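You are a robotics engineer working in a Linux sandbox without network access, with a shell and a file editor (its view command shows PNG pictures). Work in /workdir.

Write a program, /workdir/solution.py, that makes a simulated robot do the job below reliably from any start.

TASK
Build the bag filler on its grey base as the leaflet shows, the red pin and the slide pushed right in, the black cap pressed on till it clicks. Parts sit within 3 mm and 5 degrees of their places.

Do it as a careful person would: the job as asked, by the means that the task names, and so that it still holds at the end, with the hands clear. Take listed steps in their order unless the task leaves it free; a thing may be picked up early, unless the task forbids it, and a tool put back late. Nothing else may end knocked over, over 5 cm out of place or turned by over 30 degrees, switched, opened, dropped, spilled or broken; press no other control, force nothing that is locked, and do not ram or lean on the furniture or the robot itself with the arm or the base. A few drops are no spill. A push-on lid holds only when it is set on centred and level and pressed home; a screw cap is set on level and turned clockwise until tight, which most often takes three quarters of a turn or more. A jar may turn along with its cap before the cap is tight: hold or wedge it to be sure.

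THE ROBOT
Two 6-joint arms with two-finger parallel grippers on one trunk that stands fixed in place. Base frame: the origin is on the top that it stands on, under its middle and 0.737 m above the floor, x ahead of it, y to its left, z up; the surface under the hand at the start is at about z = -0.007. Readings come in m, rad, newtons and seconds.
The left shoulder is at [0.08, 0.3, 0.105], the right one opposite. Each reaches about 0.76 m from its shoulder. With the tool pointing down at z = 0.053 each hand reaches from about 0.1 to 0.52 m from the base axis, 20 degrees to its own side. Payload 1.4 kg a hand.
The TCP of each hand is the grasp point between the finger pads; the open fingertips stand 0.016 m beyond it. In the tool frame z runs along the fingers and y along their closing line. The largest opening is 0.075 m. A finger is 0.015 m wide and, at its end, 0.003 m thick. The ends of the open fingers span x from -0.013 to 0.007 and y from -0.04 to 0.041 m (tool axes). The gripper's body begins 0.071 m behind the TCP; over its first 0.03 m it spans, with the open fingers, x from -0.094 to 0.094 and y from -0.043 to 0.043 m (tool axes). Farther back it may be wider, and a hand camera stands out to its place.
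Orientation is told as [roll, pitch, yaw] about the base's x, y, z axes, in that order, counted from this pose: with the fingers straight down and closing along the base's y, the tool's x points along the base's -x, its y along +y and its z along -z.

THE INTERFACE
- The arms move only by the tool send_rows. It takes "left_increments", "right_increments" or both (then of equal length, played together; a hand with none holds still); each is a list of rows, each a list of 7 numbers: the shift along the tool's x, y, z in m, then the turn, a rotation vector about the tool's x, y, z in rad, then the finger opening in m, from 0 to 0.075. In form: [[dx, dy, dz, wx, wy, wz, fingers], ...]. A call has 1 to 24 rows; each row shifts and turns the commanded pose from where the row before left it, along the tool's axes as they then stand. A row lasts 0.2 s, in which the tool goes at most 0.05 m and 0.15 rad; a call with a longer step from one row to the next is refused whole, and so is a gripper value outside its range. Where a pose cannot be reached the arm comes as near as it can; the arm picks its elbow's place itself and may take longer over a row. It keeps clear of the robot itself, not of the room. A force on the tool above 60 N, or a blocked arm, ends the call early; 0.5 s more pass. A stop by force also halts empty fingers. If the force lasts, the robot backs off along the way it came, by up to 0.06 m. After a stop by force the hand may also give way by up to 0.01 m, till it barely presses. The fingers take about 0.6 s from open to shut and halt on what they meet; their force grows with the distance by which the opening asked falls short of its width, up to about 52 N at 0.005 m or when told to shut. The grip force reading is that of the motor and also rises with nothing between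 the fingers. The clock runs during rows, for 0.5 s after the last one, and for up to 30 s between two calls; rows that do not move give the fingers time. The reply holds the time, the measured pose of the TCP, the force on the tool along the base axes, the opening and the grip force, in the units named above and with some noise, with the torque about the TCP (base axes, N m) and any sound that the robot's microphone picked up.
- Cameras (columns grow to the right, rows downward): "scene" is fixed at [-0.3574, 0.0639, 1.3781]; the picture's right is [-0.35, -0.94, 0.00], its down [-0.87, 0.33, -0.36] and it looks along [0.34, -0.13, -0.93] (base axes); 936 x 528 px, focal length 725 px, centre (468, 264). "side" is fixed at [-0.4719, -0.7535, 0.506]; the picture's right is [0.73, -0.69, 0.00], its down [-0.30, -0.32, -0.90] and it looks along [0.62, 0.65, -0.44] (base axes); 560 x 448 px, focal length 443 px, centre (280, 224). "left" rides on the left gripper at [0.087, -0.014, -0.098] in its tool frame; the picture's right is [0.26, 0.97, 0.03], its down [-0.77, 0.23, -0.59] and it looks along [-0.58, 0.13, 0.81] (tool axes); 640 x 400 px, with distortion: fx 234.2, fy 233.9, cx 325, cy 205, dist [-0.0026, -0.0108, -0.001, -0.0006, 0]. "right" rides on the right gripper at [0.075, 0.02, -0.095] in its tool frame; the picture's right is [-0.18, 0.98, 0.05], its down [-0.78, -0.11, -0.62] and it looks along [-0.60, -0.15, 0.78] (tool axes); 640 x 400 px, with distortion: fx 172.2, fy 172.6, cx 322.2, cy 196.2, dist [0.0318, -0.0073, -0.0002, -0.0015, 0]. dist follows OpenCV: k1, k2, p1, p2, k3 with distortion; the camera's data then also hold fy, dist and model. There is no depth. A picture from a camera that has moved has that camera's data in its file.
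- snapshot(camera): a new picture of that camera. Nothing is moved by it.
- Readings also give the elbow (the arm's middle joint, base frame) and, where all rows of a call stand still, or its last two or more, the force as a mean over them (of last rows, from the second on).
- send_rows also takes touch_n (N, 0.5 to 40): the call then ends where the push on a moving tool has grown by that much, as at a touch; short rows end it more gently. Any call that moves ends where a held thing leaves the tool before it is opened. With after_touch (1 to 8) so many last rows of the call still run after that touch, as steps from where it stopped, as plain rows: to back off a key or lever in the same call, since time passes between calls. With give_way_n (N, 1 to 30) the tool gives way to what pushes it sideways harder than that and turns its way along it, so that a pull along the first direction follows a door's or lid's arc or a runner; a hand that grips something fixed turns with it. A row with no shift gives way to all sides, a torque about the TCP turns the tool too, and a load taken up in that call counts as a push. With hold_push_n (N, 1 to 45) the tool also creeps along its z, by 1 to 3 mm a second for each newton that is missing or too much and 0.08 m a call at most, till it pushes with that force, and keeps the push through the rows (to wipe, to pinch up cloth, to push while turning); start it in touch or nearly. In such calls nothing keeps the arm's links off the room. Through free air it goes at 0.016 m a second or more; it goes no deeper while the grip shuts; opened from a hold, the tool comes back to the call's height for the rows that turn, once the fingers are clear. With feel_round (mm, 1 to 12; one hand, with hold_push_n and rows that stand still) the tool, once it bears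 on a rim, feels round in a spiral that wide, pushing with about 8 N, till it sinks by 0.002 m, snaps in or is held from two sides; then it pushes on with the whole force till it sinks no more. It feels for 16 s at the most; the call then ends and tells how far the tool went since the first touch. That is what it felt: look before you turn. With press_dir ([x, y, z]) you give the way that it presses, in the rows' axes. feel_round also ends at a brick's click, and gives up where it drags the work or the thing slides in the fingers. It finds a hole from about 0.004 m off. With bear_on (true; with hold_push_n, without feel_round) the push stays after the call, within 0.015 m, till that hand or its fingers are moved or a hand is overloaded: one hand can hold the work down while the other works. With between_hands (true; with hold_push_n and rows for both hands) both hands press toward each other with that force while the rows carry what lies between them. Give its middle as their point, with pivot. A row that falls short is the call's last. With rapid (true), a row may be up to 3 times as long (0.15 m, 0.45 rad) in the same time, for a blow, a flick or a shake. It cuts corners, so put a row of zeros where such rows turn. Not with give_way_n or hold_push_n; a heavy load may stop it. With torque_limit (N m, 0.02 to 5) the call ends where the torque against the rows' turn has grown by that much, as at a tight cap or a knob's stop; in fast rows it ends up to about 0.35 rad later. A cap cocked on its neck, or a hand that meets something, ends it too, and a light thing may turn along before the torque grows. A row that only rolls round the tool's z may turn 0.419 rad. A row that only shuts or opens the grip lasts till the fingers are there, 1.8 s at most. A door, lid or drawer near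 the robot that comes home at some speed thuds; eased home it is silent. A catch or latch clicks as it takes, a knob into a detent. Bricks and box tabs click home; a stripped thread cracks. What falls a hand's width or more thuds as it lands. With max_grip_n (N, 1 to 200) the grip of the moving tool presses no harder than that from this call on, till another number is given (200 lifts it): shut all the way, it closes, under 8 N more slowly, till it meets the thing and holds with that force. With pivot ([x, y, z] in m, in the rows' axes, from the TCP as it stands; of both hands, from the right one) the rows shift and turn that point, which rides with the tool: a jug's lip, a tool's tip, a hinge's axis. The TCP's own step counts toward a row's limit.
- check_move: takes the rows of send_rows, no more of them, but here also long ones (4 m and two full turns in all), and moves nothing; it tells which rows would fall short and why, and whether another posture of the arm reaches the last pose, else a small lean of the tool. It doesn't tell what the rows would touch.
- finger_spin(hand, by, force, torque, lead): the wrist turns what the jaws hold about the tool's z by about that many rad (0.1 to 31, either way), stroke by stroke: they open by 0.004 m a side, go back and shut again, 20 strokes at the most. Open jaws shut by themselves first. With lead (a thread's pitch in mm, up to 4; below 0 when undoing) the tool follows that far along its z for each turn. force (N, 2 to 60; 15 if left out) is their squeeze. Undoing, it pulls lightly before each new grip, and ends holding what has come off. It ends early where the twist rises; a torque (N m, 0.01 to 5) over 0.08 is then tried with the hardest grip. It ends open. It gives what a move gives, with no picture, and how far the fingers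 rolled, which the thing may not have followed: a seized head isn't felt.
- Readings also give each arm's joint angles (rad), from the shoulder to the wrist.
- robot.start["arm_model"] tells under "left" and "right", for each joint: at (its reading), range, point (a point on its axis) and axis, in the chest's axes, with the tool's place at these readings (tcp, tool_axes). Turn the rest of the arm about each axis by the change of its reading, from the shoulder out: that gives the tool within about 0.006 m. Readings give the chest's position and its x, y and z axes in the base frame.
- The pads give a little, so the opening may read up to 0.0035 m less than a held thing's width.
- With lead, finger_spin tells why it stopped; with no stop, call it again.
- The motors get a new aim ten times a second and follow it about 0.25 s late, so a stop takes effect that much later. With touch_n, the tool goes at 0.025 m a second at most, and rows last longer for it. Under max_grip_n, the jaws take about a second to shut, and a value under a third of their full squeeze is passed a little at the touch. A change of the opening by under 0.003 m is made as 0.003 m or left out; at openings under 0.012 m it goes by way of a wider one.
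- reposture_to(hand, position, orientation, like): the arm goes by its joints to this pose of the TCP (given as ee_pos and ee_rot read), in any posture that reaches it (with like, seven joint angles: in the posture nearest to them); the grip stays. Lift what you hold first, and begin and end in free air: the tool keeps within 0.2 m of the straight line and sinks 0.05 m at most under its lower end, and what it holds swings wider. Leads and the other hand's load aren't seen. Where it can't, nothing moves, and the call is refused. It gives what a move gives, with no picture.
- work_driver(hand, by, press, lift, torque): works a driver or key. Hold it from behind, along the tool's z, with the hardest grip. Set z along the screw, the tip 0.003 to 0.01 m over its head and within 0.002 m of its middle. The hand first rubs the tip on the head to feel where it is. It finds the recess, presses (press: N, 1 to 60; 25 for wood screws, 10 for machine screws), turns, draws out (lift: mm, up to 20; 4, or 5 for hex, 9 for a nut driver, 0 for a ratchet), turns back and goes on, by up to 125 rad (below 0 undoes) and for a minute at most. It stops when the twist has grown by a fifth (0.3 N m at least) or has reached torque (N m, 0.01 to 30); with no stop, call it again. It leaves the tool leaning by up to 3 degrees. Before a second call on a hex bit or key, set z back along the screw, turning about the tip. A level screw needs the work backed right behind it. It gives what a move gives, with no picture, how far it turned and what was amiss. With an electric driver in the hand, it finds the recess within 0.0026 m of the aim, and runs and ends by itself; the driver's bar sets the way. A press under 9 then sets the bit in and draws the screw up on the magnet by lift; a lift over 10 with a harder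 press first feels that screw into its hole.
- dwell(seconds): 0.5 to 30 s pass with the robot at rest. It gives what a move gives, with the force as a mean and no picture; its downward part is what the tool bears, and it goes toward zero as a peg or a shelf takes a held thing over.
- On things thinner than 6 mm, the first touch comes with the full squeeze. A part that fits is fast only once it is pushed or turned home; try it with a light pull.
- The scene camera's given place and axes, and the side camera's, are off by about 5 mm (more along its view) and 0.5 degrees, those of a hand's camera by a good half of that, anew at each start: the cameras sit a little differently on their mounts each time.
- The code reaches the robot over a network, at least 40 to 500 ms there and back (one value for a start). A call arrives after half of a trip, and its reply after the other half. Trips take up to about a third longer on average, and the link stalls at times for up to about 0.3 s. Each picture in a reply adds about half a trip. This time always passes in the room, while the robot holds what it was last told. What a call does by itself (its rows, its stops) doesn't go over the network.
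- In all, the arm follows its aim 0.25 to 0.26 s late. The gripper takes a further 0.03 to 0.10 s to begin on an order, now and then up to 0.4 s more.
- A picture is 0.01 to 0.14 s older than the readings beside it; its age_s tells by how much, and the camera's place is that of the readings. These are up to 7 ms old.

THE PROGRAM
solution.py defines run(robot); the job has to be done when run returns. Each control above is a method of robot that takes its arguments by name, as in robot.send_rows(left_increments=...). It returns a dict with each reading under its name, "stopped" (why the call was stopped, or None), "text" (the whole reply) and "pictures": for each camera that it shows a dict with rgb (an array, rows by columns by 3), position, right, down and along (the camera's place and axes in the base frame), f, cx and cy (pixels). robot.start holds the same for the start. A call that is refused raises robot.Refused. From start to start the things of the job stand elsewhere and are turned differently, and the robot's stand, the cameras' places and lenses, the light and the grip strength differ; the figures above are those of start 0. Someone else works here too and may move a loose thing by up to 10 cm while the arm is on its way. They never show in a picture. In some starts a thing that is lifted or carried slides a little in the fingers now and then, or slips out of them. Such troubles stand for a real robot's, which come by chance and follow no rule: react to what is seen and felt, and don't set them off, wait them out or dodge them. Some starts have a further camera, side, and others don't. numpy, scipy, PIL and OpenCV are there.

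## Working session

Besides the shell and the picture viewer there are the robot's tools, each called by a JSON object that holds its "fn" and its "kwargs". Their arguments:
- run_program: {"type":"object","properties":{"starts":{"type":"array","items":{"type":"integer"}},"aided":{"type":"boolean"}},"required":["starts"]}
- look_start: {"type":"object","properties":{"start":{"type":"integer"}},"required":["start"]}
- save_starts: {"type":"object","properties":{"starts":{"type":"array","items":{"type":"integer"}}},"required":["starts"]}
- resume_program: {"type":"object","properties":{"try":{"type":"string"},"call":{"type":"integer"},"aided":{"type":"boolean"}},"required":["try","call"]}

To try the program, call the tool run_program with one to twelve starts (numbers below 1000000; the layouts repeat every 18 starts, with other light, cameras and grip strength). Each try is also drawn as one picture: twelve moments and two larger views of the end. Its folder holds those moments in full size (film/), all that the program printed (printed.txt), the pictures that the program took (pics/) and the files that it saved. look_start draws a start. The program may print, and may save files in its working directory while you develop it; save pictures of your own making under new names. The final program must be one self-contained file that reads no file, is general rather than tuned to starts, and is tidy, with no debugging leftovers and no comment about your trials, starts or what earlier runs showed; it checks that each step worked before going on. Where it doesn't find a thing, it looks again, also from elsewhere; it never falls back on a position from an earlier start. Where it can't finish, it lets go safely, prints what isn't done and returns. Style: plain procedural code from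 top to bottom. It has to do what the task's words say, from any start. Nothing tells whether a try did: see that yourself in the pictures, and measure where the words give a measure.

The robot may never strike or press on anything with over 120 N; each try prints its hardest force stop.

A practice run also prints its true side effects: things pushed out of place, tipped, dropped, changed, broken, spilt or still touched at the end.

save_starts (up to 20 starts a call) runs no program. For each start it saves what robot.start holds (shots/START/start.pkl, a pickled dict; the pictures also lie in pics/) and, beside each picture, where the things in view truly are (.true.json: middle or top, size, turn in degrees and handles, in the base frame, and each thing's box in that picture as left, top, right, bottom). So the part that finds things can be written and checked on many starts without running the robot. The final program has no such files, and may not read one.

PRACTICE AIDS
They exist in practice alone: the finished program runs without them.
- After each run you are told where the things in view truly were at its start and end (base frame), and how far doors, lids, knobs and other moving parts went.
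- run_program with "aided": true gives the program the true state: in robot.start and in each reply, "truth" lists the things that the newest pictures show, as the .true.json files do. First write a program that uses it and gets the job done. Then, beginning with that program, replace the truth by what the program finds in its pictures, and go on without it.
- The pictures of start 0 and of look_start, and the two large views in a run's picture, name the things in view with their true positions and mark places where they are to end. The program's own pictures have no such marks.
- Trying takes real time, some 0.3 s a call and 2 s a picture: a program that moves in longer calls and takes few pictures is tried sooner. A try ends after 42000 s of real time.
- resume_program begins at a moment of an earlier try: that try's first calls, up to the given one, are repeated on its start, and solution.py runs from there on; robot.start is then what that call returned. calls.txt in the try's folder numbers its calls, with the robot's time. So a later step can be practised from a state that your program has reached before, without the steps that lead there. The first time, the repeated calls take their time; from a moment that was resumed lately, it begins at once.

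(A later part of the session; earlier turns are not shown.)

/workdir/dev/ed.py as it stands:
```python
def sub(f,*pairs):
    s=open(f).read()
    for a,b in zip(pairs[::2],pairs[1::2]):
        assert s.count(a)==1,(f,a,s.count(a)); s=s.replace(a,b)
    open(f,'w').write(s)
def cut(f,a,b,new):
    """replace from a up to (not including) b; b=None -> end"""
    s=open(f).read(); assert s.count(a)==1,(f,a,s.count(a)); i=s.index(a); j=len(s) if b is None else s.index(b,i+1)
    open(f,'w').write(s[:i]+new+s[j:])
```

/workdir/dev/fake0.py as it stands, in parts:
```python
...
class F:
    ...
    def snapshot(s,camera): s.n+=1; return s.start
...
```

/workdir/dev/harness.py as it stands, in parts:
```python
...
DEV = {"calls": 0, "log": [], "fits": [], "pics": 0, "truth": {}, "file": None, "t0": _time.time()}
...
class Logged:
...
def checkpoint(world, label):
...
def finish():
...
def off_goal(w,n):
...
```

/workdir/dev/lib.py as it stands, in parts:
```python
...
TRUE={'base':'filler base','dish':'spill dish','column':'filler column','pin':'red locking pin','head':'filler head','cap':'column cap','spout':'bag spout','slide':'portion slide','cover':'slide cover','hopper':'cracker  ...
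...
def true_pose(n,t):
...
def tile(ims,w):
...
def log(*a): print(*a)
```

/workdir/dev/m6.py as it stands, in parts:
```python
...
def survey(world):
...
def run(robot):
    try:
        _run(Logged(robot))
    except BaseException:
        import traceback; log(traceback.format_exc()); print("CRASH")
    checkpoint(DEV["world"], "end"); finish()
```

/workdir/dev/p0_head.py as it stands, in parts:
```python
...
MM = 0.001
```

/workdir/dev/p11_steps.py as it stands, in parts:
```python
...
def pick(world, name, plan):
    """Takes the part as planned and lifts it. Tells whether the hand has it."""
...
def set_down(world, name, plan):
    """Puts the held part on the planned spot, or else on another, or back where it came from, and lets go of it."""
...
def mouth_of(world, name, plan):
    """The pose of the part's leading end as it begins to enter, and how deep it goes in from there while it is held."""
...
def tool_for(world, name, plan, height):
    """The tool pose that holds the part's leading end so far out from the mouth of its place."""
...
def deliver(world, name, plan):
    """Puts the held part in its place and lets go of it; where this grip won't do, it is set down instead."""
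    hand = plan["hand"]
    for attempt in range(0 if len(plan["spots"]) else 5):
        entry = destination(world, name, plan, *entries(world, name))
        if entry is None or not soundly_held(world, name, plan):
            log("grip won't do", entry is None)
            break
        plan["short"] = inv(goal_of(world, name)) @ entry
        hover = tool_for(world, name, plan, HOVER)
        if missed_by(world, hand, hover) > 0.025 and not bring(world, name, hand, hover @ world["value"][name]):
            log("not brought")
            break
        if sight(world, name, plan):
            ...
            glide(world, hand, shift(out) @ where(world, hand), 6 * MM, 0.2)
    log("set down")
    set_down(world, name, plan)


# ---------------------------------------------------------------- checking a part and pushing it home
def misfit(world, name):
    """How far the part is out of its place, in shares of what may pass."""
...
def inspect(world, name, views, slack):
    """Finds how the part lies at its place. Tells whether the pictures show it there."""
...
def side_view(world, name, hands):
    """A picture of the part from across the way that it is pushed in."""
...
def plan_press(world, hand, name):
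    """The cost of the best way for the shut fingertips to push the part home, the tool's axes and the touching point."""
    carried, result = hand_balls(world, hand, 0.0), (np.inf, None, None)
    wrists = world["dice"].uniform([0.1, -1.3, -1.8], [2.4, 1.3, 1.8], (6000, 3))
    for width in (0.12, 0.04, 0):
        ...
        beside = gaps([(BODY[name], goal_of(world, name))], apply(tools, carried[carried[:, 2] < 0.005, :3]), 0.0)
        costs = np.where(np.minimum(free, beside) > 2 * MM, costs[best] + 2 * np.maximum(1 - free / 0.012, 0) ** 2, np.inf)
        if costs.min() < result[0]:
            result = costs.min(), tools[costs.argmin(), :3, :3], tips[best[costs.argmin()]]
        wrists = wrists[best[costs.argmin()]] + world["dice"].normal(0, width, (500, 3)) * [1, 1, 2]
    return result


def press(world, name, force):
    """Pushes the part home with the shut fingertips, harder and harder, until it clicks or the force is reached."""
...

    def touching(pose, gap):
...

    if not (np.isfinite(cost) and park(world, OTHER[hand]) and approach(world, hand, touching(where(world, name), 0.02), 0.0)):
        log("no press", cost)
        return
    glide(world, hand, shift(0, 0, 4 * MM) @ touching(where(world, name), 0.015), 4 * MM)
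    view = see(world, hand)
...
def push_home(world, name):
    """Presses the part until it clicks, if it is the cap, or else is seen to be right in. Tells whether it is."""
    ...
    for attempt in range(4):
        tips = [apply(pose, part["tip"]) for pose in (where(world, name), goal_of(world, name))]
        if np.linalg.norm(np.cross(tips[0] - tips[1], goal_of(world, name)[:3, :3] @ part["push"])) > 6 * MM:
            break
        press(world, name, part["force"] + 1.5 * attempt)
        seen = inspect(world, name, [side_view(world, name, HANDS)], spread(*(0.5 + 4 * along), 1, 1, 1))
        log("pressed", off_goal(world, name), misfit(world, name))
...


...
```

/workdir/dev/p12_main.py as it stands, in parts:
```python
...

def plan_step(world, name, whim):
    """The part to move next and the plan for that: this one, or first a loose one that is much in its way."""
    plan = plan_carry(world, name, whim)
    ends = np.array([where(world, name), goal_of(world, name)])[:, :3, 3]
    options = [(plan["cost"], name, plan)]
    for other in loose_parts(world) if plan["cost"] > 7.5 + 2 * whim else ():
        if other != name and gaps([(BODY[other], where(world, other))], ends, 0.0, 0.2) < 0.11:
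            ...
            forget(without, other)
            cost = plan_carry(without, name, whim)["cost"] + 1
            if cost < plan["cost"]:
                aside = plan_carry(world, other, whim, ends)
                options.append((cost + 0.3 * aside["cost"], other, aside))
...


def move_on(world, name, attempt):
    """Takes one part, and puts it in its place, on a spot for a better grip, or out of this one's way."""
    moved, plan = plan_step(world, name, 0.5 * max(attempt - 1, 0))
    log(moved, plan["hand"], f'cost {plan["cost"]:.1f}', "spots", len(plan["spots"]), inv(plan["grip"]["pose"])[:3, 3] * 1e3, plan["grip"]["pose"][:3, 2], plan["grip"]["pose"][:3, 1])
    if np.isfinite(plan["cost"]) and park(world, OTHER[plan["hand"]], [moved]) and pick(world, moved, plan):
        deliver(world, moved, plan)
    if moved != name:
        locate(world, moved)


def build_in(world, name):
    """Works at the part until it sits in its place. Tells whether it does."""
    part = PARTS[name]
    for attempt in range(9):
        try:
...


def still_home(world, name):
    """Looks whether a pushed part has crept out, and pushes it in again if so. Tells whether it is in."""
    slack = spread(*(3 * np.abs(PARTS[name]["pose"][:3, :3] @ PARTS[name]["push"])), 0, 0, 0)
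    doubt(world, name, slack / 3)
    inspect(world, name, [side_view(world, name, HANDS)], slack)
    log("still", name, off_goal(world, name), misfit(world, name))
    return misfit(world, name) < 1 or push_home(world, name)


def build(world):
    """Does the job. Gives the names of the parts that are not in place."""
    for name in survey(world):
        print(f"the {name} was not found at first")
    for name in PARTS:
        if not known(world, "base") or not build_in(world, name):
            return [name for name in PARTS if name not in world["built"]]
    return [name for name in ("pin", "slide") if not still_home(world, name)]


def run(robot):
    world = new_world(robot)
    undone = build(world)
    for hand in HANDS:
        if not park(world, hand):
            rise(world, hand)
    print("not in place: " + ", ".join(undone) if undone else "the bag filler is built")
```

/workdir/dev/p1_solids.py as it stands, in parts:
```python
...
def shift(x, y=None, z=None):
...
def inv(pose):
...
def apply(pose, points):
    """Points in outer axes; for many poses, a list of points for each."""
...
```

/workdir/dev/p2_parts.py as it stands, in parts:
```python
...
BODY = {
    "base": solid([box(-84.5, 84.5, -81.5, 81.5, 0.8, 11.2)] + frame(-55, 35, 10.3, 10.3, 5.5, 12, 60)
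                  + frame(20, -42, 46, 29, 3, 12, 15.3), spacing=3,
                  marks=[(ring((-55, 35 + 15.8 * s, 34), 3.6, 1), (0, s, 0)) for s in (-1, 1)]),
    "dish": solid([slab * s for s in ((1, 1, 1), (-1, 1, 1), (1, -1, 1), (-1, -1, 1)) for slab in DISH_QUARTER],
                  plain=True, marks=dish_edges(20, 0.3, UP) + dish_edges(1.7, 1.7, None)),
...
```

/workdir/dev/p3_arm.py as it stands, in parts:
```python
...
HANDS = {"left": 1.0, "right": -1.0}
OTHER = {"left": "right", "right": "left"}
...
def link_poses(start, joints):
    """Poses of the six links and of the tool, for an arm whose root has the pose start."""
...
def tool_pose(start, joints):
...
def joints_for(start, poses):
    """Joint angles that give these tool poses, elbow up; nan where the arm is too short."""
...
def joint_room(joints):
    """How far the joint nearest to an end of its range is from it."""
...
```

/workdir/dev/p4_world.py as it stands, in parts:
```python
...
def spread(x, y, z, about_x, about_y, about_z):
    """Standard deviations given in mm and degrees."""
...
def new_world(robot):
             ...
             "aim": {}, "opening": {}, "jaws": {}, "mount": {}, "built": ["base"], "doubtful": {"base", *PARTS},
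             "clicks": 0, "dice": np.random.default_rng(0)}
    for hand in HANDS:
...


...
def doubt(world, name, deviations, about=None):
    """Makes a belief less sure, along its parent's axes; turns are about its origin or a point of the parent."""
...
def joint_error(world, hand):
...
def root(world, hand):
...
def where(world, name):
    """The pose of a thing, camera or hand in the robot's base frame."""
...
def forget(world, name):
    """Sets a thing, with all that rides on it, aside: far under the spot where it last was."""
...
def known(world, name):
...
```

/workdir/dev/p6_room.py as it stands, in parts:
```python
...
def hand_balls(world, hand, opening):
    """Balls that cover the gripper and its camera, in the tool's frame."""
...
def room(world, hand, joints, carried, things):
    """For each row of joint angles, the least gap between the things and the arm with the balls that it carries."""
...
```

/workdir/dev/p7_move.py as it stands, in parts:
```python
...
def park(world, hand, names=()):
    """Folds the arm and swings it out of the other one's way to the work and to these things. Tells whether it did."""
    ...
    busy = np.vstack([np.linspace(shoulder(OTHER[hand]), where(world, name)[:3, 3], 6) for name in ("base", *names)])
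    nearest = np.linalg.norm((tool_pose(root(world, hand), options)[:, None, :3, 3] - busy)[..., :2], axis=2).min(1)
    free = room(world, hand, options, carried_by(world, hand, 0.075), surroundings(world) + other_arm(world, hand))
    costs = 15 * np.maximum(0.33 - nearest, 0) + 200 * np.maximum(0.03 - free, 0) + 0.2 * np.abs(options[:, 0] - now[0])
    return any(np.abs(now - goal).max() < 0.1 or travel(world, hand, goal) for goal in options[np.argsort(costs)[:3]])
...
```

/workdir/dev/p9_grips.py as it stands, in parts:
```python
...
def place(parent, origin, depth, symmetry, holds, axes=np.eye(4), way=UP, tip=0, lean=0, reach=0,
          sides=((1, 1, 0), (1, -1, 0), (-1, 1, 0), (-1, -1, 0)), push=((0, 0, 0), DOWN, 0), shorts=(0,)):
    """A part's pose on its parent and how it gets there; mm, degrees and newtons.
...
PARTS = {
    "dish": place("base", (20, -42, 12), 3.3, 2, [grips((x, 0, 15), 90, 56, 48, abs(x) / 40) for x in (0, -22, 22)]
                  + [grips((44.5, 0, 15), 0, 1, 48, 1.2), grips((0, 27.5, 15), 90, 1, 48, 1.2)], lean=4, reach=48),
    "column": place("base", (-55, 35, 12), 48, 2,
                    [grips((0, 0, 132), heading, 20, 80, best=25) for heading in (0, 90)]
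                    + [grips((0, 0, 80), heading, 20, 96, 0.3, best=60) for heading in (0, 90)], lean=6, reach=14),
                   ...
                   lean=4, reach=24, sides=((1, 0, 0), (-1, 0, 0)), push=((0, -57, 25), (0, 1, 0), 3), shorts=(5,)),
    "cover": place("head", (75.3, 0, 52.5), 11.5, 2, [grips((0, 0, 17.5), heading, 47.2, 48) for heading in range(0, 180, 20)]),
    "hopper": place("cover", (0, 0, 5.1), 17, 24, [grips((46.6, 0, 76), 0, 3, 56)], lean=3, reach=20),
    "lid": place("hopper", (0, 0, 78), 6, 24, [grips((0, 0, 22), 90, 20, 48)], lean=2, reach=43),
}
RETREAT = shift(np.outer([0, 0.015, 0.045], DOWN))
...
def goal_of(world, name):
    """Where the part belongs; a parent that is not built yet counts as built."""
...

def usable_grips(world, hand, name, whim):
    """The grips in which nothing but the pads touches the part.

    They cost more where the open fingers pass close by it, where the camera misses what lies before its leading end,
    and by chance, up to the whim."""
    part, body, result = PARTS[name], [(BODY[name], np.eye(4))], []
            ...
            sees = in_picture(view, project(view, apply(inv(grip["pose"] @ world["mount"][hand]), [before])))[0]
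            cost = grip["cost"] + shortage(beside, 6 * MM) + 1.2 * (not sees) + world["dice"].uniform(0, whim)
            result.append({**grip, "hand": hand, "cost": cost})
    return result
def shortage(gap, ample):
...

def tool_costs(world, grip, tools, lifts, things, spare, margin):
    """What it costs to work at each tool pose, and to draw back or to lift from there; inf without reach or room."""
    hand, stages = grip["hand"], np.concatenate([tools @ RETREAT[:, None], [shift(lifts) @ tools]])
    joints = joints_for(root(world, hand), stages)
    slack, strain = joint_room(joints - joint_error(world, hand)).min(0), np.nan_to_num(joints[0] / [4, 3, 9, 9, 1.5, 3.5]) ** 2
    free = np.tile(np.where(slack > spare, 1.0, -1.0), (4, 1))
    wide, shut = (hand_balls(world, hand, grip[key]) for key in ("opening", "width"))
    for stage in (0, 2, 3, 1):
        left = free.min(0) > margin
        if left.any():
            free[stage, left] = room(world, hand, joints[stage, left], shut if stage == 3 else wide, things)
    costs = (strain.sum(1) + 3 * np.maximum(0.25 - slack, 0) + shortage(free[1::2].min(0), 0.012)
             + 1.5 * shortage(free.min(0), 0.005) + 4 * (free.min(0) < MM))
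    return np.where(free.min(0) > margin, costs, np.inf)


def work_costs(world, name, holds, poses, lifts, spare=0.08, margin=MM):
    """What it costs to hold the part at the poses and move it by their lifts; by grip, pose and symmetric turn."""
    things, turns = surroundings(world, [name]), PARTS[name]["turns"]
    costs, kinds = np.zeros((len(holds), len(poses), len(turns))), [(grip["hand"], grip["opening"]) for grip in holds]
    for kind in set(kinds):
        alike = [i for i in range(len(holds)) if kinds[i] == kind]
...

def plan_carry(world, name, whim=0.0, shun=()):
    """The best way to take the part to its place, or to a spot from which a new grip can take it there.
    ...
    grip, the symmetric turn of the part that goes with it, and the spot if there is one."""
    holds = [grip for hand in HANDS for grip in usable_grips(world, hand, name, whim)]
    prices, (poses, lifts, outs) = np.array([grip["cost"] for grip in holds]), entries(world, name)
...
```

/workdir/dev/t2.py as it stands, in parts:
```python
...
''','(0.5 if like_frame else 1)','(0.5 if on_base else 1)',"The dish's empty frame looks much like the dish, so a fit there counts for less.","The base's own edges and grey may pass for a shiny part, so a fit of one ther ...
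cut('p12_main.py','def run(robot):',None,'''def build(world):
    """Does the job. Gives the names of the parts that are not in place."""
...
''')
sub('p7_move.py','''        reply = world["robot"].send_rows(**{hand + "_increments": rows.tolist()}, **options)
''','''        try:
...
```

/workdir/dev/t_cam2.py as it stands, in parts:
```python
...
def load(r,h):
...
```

```bash
cd /workdir/dev; cat > t.py <<'E'
from ed import *
sub('p7_move.py','''    nearest = np.linalg.norm((tool_pose(root(world, hand), options)[:, None, :3, 3] - busy)[..., :2], axis=2).min(1)
''','''    elbow_and_tool = np.array(link_poses(root(world, hand), options))[[2, -1], :, None, :3, 3]
    nearest = np.linalg.norm((elbow_and_tool - busy)[..., :2], axis=3).min(2)
''','15 * np.maximum(0.33 - nearest, 0) +','15 * np.maximum(0.28 - nearest, 0).sum(0) +')
sub('p9_grips.py','def usable_grips(world, hand, name, whim):','def usable_grips(world, hand, name):',
'''    They cost more where the open fingers pass close by it, where the camera misses what lies before its leading end,
    and by chance, up to the whim."""''','''    They cost more where the open fingers pass close by it, and where the camera misses what lies before its leading end."""''',
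'''            cost = grip["cost"] + shortage(beside, 6 * MM) + 1.2 * (not sees) + world["dice"].uniform(0, whim)
            result.append({**grip, "hand": hand, "cost": cost})''','''            result.append({**grip, "hand": hand, "cost": grip["cost"] + shortage(beside, 6 * MM) + 1.2 * (not sees)})''',
'def plan_carry(world, name, whim=0.0, shun=()):','def plan_carry(world, name, shun=()):','usable_grips(world, hand, name, whim)]','usable_grips(world, hand, name)]',
'place("head", (75.3, 0, 52.5), 11.5, 2,','place("head", (75.3, 0, 54.2), 10.3, 2,','place("hopper", (0, 0, 78), 6, 24','place("hopper", (0, 0, 77.7), 6.3, 24')
cut('p9_grips.py','def tool_costs(','def work_costs(','''def tool_costs(world, grip, tools, lifts, things, spare, margin):
    """What it costs to work at each tool pose, and to draw back or to lift from there; inf without reach or room.

    Poses like those at which something has failed cost more."""
    hand, stages = grip["hand"], np.concatenate([tools @ RETREAT[:, None], [shift(lifts) @ tools, tools]])
    joints = joints_for(root(world, hand), stages)
    slack, strain = joint_room(joints - joint_error(world, hand)).min(0), np.nan_to_num(joints[0] / [4, 3, 9, 9, 1.5, 3.5]) ** 2
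    free = np.tile(np.where(slack > spare, 1.0, -1.0), (len(stages), 1))
    wide, shut = (hand_balls(world, hand, grip[key]) for key in ("opening", "width"))
    for stage in (0, 2, 3, 1, 4):
        left = free.min(0) > margin
        if left.any():
            free[stage, left] = room(world, hand, joints[stage, left], wide if stage < len(RETREAT) else shut, things)
    costs = (strain.sum(1) + 3 * np.maximum(0.25 - slack, 0) + shortage(free[1::2].min(0), 0.012)
             + 1.5 * shortage(free.min(0), 0.005) + 4 * (free.min(0) < MM))
    for pose in world["failed"][hand]:
        costs += 2.5 * np.exp(-2 * (((tools - pose) * [1, 1, 1, 15]) ** 2).sum((1, 2)))
    return np.where(free.min(0) > margin, costs, np.inf)


''')
E
python3 t.py; cat t_plan.py; cat moves.py
```

```text
from lib import *
def one(s):
    w=true_world(s); out=[]; t0=time.time()
    for n in PARTS:
        txt=''
        for k in range(4):
            m,p=plan_step(w,n,0)
            if not np.isfinite(p['cost']): txt+='NONE'; p=None; break
            if m!=n: txt+=f"[{m} {p['cost']:.1f}]"
            z=p['grip']['pose'][:3,2]
            txt+=f"{p['hand'][0]}{np.degrees(np.arccos(abs(z[2]))):.0f}"+(f":{p['cost']:.1f}" if not len(p['spots']) else '>')
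            if not len(p['spots']): break
            w['value'][m]=inv(where(w,'table'))@p['spots'][0]
        if p and PARTS[n]['force']:
            believe(w,n,p['hand'],inv(p['grip']['pose']),spread(1,1,1,1,1,1)); e=destination(w,n,p,*entries(w,n)); sh=inv(goal_of(w,n))@e
            believe(w,n,PARTS[n]['parent'],PARTS[n]['pose']@sh,spread(1,1,1,1,1,1)); c,ax,_=min([plan_press(w,h,n) for h in HANDS],key=lambda r:r[0])
            txt+=f" s{np.linalg.norm(sh[:3,3])*1e3:.0f}"*(n=='pin')+f" p{c:.1f}"+(f"/{np.degrees(np.arccos(-ax[2,2])):.0f}" if n=='cap' else '')
        believe(w,n,PARTS[n]['parent'],PARTS[n]['pose'],spread(1,1,1,1,1,1)); w['built'].append(n); out.append(txt)
    return f'{s%18:2d} '+' | '.join(out)+f' {time.time()-t0:.0f}s'
from multiprocessing import Pool
print(*PARTS)
with Pool(2) as p:
    for l in p.imap(one,list(map(int,sys.argv[1:])) or LAYOUTS): print(l,flush=True)
"""true moves of things other than the part being worked on"""
import sys,pickle,glob,re,numpy as np
TRUE={'base':'filler base','dish':'spill dish','column':'filler column','pin':'red locking pin','head':'filler head','cap':'column cap','spout':'bag spout','slide':'portion slide','cover':'slide cover','hopper':'cracker hopper','lid':'hopper lid','board':'filler parts board','leaflet':'filler leaflet'}
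N={v:k for k,v in TRUE.items()}; ORD=list(TRUE)[1:11]
for d in sorted(sum([glob.glob(f'/workdir/runs/{r}') for r in sys.argv[1:]],[])):
    L=pickle.load(open(d+'/log.pkl','rb')); cps=sorted((int(m[1]),m[2]) for m in (re.search(r'cp_(\d+)_(\w+)',f) for f in glob.glob(d+'/cp_*'))); last={}; out=[]
    for n,name,kw,rep in L:
        if name!='snapshot' or not rep.get('truth'): continue
        ts=rep['truth']['things'] if isinstance(rep['truth'],dict) else rep['truth']; cur=([c for k,c in cps if k<n] or ['survey'])[-1]; T={N.get(t['name'],t['name']):t for t in ts if sum(u['name']==t['name'] for u in ts)==1 and 'nut' not in t['name']}
        for k,t in T.items():
            p=np.r_[np.array(t['centre'])*1e3,t['yaw']]; built=k in ORD and cur in ORD and ORD.index(k)<ORD.index(cur)
            if built:
                if 'base' not in T: continue
                b=T['base']; a=np.radians(b['yaw']); p=p-np.r_[np.array(b['centre'])*1e3,b['yaw']]; p[:2]=p[:2]@np.array([[np.cos(a),-np.sin(a)],[np.sin(a),np.cos(a)]])
            key=(k,built)
            if key in last and k!=cur:
                e=p-last[key][0]; e[3]=(e[3]+180)%360-180
                if np.abs(e[:3]).max()>2.6 or (abs(e[3])>2.5 and k not in('pin','cap','lid','spout','hopper')): out.append(f'{last[key][1]}-{n}({cur}) {k} {e.round().astype(int).tolist()}'.replace(', ',','))
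                else: p=last[key][0]
            last[key]=(p,n)
    print(d.split('/')[-1],'; '.join(out))
```

```bash
cd /workdir/dev; cat > t.py <<'E'
from ed import *
sub('p9_grips.py','''    """What it costs to work at each tool pose, and to draw back or to lift from there; inf without reach or room.

    Poses like those at which something has failed cost more."""''','''    """What it costs to work at each tool pose, and to draw back or to lift from there; inf without reach or room."""''',
''' + 4 * (free.min(0) < MM))
    for pose in world["failed"][hand]:
        costs += 2.5 * np.exp(-2 * (((tools - pose) * [1, 1, 1, 15]) ** 2).sum((1, 2)))
''',''' + 4 * (free.min(0) < MM) + failure_costs(world, hand, tools))
''','def tool_costs(','''def failure_costs(world, hand, tools):
    """A cost for tool poses that are like those at which something has failed."""
    return sum(2.5 * np.exp(-2 * (((tools - pose) * [1, 1, 1, 15]) ** 2).sum((1, 2))) for pose in world["failed"][hand])


def tool_costs(''')
sub('p4_world.py','"clicks": 0, "dice"','"failed": {hand: [] for hand in HANDS}, "clicks": 0, "dice"')
sub('p11_steps.py','''    log("set down")
    set_down(world, name, plan)''','''    log("set down")
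    if "short" in plan:
        world["failed"][hand].append(tool_for(world, name, plan, -mouth_of(world, name, plan)[1]))
    set_down(world, name, plan)''',
'''        costs = np.where(np.minimum(free, beside) > 2 * MM, costs[best] + 2 * np.maximum(1 - free / 0.012, 0) ** 2, np.inf)
''','''        costs = costs[best] + 2 * shortage(free, 0.012) + failure_costs(world, hand, tools)
        costs[np.minimum(free, beside) < 2 * MM] = np.inf
''',
'''        log("no press", cost)
        return
''','''        log("no press", cost)
        return world["failed"][hand].extend([touching(goal_of(world, name), 0)] if np.isfinite(cost) else [])
''')
sub('p12_main.py','def plan_step(world, name, whim):','def plan_step(world, name):','plan = plan_carry(world, name, whim)','plan = plan_carry(world, name)',' > 7.5 + 2 * whim else',' > 7.5 else',
'plan_carry(without, name, whim)','plan_carry(without, name)','plan_carry(world, other, whim, ends)','plan_carry(world, other, ends)','def move_on(world, name, attempt):','def move_on(world, name):',
'plan_step(world, name, 0.5 * max(attempt - 1, 0))','plan_step(world, name)','move_on(world, name, attempt)','move_on(world, name)',
'''    if np.isfinite(plan["cost"]) and park(world, OTHER[plan["hand"]], [moved]) and pick(world, moved, plan):
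        deliver(world, moved, plan)
''','''    hand, tool = plan["hand"], where(world, moved) @ plan["twist"] @ plan["grip"]["pose"]
    if np.isfinite(plan["cost"]) and park(world, OTHER[hand], [moved]) and pick(world, moved, plan):
        deliver(world, moved, plan)
    else:
        world["failed"][hand].append(tool)
''','''    part = PARTS[name]
    for attempt in range(9):''','''    part, world["failed"] = PARTS[name], {hand: [] for hand in HANDS}
    for attempt in range(9):''')
cut('p12_main.py','def still_home(','def run(','''def still_home(world, name):
    """Looks again whether a built part sits in its place, and puts it right if it doesn't. Tells whether it does."""
    part = PARTS[name]
    slack = spread(*(3 * np.abs(part["pose"][:3, :3] @ part["push"])), 0, 0, 0) if part["force"] else spread(4, 4, 2, 4, 4, 5)
    for hands, leeway in ((HANDS, 1), (["left"], 1.2), (["right"], 1.4)):
        doubt(world, name, slack / 3)
        if inspect(world, name, [side_view(world, name, hands)], slack) and misfit(world, name) < leeway:
            log("still", name, off_goal(world, name), misfit(world, name))
            return True
        log("NOT still", name, off_goal(world, name), misfit(world, name))
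        if part["force"]:
            return push_home(world, name)
    world["built"].remove(name)
    forget(world, name)
    return build_in(world, name)


def build(world):
    """Does the job. Gives the names of the parts that are not in place."""
    for name in survey(world):
        print(f"the {name} was not found at first")
    for name in PARTS:
        if not (known(world, "base") and build_in(world, name) and (name != "pin" or still_home(world, "dish"))):
            return [name for name in PARTS if name not in world["built"]]
    return [name for name in ("pin", "slide", "dish") if not still_home(world, name)]


''')
sub('t_plan.py','plan_step(w,n,0)','plan_step(w,n)')
sub('m6.py','''    checkpoint(DEV["world"], "end"); finish()''','''    for c in robot.start["pictures"]:
        if c not in HANDS: Logged(robot).snapshot(camera=c)
    checkpoint(DEV["world"], "end"); finish()''')
E
python3 t.py; sed -n '/^def press(/,/^def push_home/p' p11_steps.py | head -24
```

```text
def press(world, name, force):
    """Pushes the part home with the shut fingertips, harder and harder, until it clicks or the force is reached."""
    part, clicks = PARTS[name], world["clicks"]
    (cost, axes, tip), hand = min([(plan_press(world, hand, name), hand) for hand in HANDS], key=lambda pair: pair[0][0])
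    direction = goal_of(world, name)[:3, :3] @ part["push"]

    def touching(pose, gap):
        return pose_of(axes, apply(pose, part["button"]) - axes @ tip - gap * direction)

    if not (np.isfinite(cost) and park(world, OTHER[hand]) and approach(world, hand, touching(where(world, name), 0.02), 0.0)):
        log("no press", cost)
        return world["failed"][hand].extend([touching(goal_of(world, name), 0)] if np.isfinite(cost) else [])
    glide(world, hand, shift(0, 0, 4 * MM) @ touching(where(world, name), 0.015), 4 * MM)
    view = see(world, hand)
    see_work(world, view)
    recognise(world, [view], [name])
    start, end = touching(where(world, name), 0.005), touching(goal_of(world, name), 0)
    if missed_by(world, hand, start) > 0.03 or not glide(world, hand, start, 0.8 * MM):
        log("press unsteady")
        return
    before = 0
    log(" press", hand, cost, direction @ axes, between(end, where(world, hand)) * U)
    amiss = exert(world, hand, nudged(start, np.linspace(0, 1, 12)[:, None] * between(start, end)), shake=0.8)
    while before < force and not amiss and world["clicks"] == clicks:
```

```bash
cd /workdir/dev; cat > t.py <<'E'
from ed import *
sub('p11_steps.py','''    """The cost of the best way for the shut fingertips to push the part home, the tool's axes and the touching point."""
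    carried, result = hand_balls(world, hand, 0.0), (np.inf, None, None)
''','''    """The best way for the shut fingertips to push the part home: its cost, the tool's last pose, the touching point."""
    carried, plan = hand_balls(world, hand, 0.0), {"hand": hand, "cost": np.inf}
''','''        if costs.min() < result[0]:
            result = costs.min(), tools[costs.argmin(), :3, :3], tips[best[costs.argmin()]]
''','''        if costs.min() < plan["cost"]:
            plan.update(cost=costs.min(), tool=tools[costs.argmin()], tip=tips[best[costs.argmin()]])
''','''[1, 1, 2]
    return result
''','''[1, 1, 2]
    return plan
''','def press(world, name, force):','def press(world, name, plan, force):',
'''    part, clicks = PARTS[name], world["clicks"]
    (cost, axes, tip), hand = min([(plan_press(world, hand, name), hand) for hand in HANDS], key=lambda pair: pair[0][0])
''','''    part, clicks, hand, axes, tip = PARTS[name], world["clicks"], plan["hand"], plan["tool"][:3, :3], plan["tip"]
''','if not (np.isfinite(cost) and park(','if not (park(','''        log("no press", cost)
        return world["failed"][hand].extend([touching(goal_of(world, name), 0)] if np.isfinite(cost) else [])
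''','''        log("no press")
        return
''','''        tips = [apply(pose, part["tip"]) for pose in (where(world, name), goal_of(world, name))]
        if np.linalg.norm(np.cross(tips[0] - tips[1], goal_of(world, name)[:3, :3] @ part["push"])) > 6 * MM:
            break
        press(world, name, part["force"] + 1.5 * attempt)
''','''        aside = np.cross(apply(inv(goal_of(world, name)) @ where(world, name), part["tip"]) - part["tip"], part["push"])
        plan = min([plan_press(world, hand, name) for hand in HANDS], key=lambda option: option["cost"])
        if np.linalg.norm(aside) > 6 * MM or not np.isfinite(plan["cost"]):
            log("no push", aside, plan["cost"])
            break
        press(world, name, plan, part["force"] + 1.5 * attempt)
''','''            return True
    return False


def seat(''','''            return True
        world["failed"][plan["hand"]].append(plan["tool"])
    return False


def seat(''')
E
python3 t.py; cat > judge.py <<'E'
"""judge.py 'NNN*': last true poses of the parts against their places, in the base's frame"""
from lib import *
N={v:k for k,v in TRUE.items()}
def goal(n): return np.eye(4) if n=='base' else goal(PARTS[n]['parent'])@PARTS[n]['pose']
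for d in sorted(sum([glob.glob(f'/workdir/runs/{r}') for r in sys.argv[1:]],[])):
    if not os.path.exists(d+'/log.pkl'): print(d,'no log'); continue
    L=pickle.load(open(d+'/log.pkl','rb')); last={}
    for n,name,kw,rep in L:
        if name!='snapshot' or not rep.get('truth'): continue
        ts=rep['truth']['things'] if isinstance(rep['truth'],dict) else rep['truth']; T={N[t['name']]:t for t in ts if t['name'] in N}
        if 'base' not in T: continue
        B=true_pose('base',T['base'])
        for k,t in T.items():
            if k in PARTS: last[k]=np.r_[(apply(inv(B),t['centre'])-apply(goal(k),BODY[k]['middle']))*1e3,((t['yaw']-T['base']['yaw']+90)%180-90)*(len(PARTS[k]['turns'])<4),t['tilt']*(k!='pin')]
    bad=[k for k in PARTS if k not in last or np.linalg.norm(last[k][:3])>2.9 or np.abs(last[k][3:]).max()>4]
    print(d.split('/')[-1],len(L),'calls','OK' if not bad else 'BAD',' '.join(f"{k[:3]}{np.linalg.norm(last[k][:3]):.1f}" for k in PARTS if k not in bad),*[f'{k}{last[k].round().astype(int).tolist() if k in last else None}' for k in bad[:3]])
E
export OMP_NUM_THREADS=1 OPENBLAS_NUM_THREADS=1; python3 judge.py '023*' '018*'; python3 t_plan.py
```

```text
018_start3 661 calls BAD dis1.3 col1.2 pin1.2 hea0.8 spo1.8 sli2.4 cap[2, 0, 2, 0, 1] cover[3, -1, -1, 0, 1] hopper[3, -1, 0, 0, 1]
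023_start0 277 calls BAD dis0.8 col1.2 pin1.6 head[342, -24, -89, -53, 0] cap[294, 75, -162, 0, 0] spout[-403, 228, -70, 0, 0]
023_start1 248 calls BAD dis1.9 col1.3 pin2.1 hea0.9 cap[-176, -113, -162, 0, 0] spout[26, -176, -70, 0, 0] slide[191, -49, -128, -87, 0]
023_start12 572 calls BAD dis1.3 col1.3 pin1.7 hea1.5 spo1.5 sli2.0 cov1.4 cap[2, 1, 2, 0, 1] hopper[3, -1, 0, 0, 1] lid[5, 0, -1, 0, 1]
023_start2 440 calls BAD dis2.0 col0.5 pin1.2 hea0.8 cap2.9 spo0.9 sli2.0 cov2.6 hopper[4, -1, 0, 0, 2] lid[5, -1, -1, 0, 2]
023_start4 604 calls BAD col1.2 pin1.5 hea1.1 cap2.7 spo1.5 sli0.7 cov1.6 hop2.6 dish[-7, -4, 4, 7, 4] lid[4, -1, -1, 0, 1]
023_start7 522 calls BAD dis1.5 col0.9 pin1.7 hea0.6 spo1.4 sli1.6 cov1.7 cap[2, 0, 2, 0, 1] hopper[3, -1, 0, 0, 1] lid[5, 0, -1, 0, 1]
dish column pin head cap spout slide cover hopper lidmultiprocessing.pool.RemoteTraceback: 
"""
Traceback (most recent call last):
  File "/workdir/dev/t_plan.py", line 16, in one
    believe(w,n,PARTS[n]['parent'],PARTS[n]['pose']@sh,spread(1,1,1,1,1,1)); c,ax,_=min([plan_press(w,h,n) for h in HANDS],key=lambda r:r[0])
                                                                                    ~~~^^^^^^^^^^^^^^^^^^^^^^^^^^^^^^^^^^^^^^^^^^^^^^^^^^^^^^
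  File "/workdir/dev/t_plan.py", line 16, in <lambda>
    believe(w,n,PARTS[n]['parent'],PARTS[n]['pose']@sh,spread(1,1,1,1,1,1)); c,ax,_=min([plan_press(w,h,n) for h in HANDS],key=lambda r:r[0])
                                                                                                                                        ~^^^
KeyError: 0
"""

The above exception was the direct cause of the following exception:

Traceback (most recent call last):
  File "/workdir/dev/t_plan.py", line 23, in <module>
    for l in p.imap(one,list(map(int,sys.argv[1:])) or LAYOUTS): print(l,flush=True)
             ~~~~~~^^^^^^^^^^^^^^^^^^^^^^^^^^^^^^^^^^^^^^^^^^^^
KeyError: 0
```

```bash
cd /workdir/dev; cat > t.py <<'E'
from ed import *
sub('t_plan.py','c,ax,_=min([plan_press(w,h,n) for h in HANDS],key=lambda r:r[0])',"r=min([plan_press(w,h,n) for h in HANDS],key=lambda r:r['cost']); c,ax=r['cost'],r['tool']")
sub('judge.py',"    bad=[","    last={k:v-np.r_[last.get(PARTS[k]['parent'],v*0)[:3],0,0] for k,v in last.items()}\n    bad=[")
E
python3 t.py; export OMP_NUM_THREADS=1 OPENBLAS_NUM_THREADS=1; python3 judge.py '023*' '018*'; python3 t_plan.py
```

```text
018_start3 661 calls OK dis1.3 col1.2 pin1.2 hea1.5 cap2.4 spo2.2 sli2.0 cov2.3 hop1.0 lid2.1
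023_start0 277 calls BAD dis0.8 col1.2 pin1.6 head[341, -25, -89, -53, 0] cap[294, 74, -162, 0, 0] spout[-744, 252, 19, 0, 0]
023_start1 248 calls BAD dis1.9 col1.3 pin2.1 hea0.5 cap[-177, -112, -162, 0, 0] spout[26, -175, -70, 0, 0] slide[191, -48, -129, -87, 0]
023_start12 572 calls OK dis1.3 col1.3 pin1.7 hea1.0 cap2.2 spo2.1 sli0.9 cov1.3 hop2.5 lid1.6
023_start2 440 calls OK dis2.0 col0.5 pin1.2 hea1.2 cap2.4 spo0.3 sli1.5 cov2.2 hop1.9 lid1.2
023_start4 604 calls BAD col1.2 pin1.5 hea1.0 cap2.2 spo1.9 sli0.7 cov1.0 hop1.6 lid1.6 dish[-7, -4, 4, 7, 4]
023_start7 522 calls OK dis1.5 col0.9 pin1.7 hea0.4 cap2.2 spo1.6 sli1.3 cov1.6 hop1.9 lid2.3
dish column pin head cap spout slide cover hopper lid
 0 r0:2.7 | r32>l40:0.6 | r82:6.1 s12 p1.3 | r32:2.6 | l32:2.2 p4.3/15 | r8:1.3 | r32:3.7 p1.8 | r24:1.0 | r32:1.4 | r40:2.3 28s
 1 l0:0.5 | l32:2.5 | l66:3.5 s6 p1.1 | l24:2.0 | l0>l24:1.7 p3.9/12 | l24:1.6 | l24:2.1 p0.7 | l24:1.4 | r48:1.9 | l40:2.4 34s
 2 r8:0.8 | l32:2.0 | l42:1.2 s3 p0.7 | l24:2.3 | l24:1.4 p5.5/17 | l16:0.9 | r32:1.9 p0.4 | r40:2.0 | r40:1.3 | l40:2.1 21s
 3 l0:1.1 | l24>l24:0.7 | l42:1.2 s3 p0.7 | l32:1.7 | l24:1.6 p6.1/20 | l16:1.2 | r24:1.6 p0.5 | l24:1.4 | r40:1.3 | r40:2.0 26s
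 4 l0:2.4 | l32:0.7 | l58:1.9 s6 p0.6 | l8>l24:1.5 | l24:1.4 p4.7/14 | l16:0.8 | l0>l24:1.7 p0.7 | l8>l24:1.0 | l32:1.0 | l40:2.0 37s
 5 r0:0.5 | l48:3.1 | r82:2.4 s3 p1.3 | l32:2.3 | r24:1.8 p4.3/12 | l16:1.7 | r24:3.3 p1.6 | r24:1.4 | r32:1.0 | r40:2.1 17s
 6 l0:0.5 | l32:0.2 | l58:1.6 s6 p0.7 | l24>l24:2.0 | l24:1.5 p4.8/14 | l8:1.8 | l48:3.2 p0.5 | l8>l24:1.2 | r40:1.7 | l40:2.2 32s
 7 l8:1.2 | l32:0.3 | l66:2.8 s6 p1.0 | l24:1.6 | l24:1.5 p4.3/13 | l16:1.0 | l24:2.1 p0.8 | l24:1.3 | l40:1.3 | l40:2.1 16s
 8 r0:0.4 | l40:0.6 | l66:1.9 s9 p0.8 | r32:1.9 | r24:1.7 p4.9/14 | r16:1.6 | r0>r24:1.6 p0.6 | r24:2.1 | r32:1.1 | r40:2.0 25s
 9 l0:0.8 | l40:3.0 | [head 5.8]l0>l66:3.8 s6 p1.0 | l24:1.6 | l24:1.8 p4.0/12 | l16:1.4 | r0>l24:2.4 p1.3 | l16:1.6 | l40:1.5 | l48:2.6 46s
10 l0:0.6 | l40:0.3 | l50:2.2 s3 p0.7 | l8>l24:1.8 | l24:1.4 p4.5/13 | l16:1.4 | l0>l24:1.9 p0.9 | l24:1.1 | l32:1.2 | l40:2.0 26s
11 r16:1.3 | l56:3.9 | r82:3.6 s6 p1.6 | l32:2.1 | r40:2.9 p4.1/11 | r16:1.2 | r24:1.7 p1.9 | r24:2.7 | r32:1.0 | r40:2.0 17s
12 l0:0.5 | l32:0.2 | l58:1.9 s6 p0.8 | l32:1.8 | l24:1.8 p4.5/13 | l16:1.3 | l24:1.6 p0.6 | l8>l24:1.2 | r40:1.3 | l40:2.2 32s
13 l0:0.6 | l32:0.2 | l58:1.3 s6 p0.7 | l24>l24:2.0 | l24:1.7 p5.9/20 | l16:1.1 | r32:1.7 p0.5 | l32>r32:1.4 | r40:1.3 | r40:2.0 34s
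14 l0:0.6 | l32:0.3 | l50:1.6 s3 p0.9 | l8>l24:1.4 | l24:1.3 p4.6/13 | l16:0.8 | r0>l24:2.0 p0.6 | l0>l24:1.1 | r48:1.9 | l40:2.0 40s
15 l8:1.2 | l40:2.6 | l66>r82:2.3 s3 p0.6 | l32:2.3 | r32:2.0 p7.7/29 | r8>l16:1.2 | r32:2.1 p0.4 | l24:1.3 | r32:1.1 | r40:2.0 53s
16 l0:0.7 | l24>l24:0.2 | l42:1.3 s3 p0.7 | l24:1.5 | l24:2.6 p5.0/15 | l16:0.9 | r0>r32:1.8 p0.5 | l40>l24:1.2 | r40:1.3 | l40:2.1 39s
17 l8:0.8 | l24>l24:0.2 | l66:3.0 s6 p0.9 | l16>l24:1.5 | l24:1.7 p4.3/12 | l16:0.8 | l24:2.1 p0.6 | l8>l24:1.1 | l40:1.3 | l40:2.2 39s
```

```bash
cd /workdir/dev; python3 build.py m6; df -h /workdir | tail -1; du -sh /workdir/runs
```

```text
/dev/vda        252G  4.2G   77G   6% /
2.5G	/workdir/runs
```

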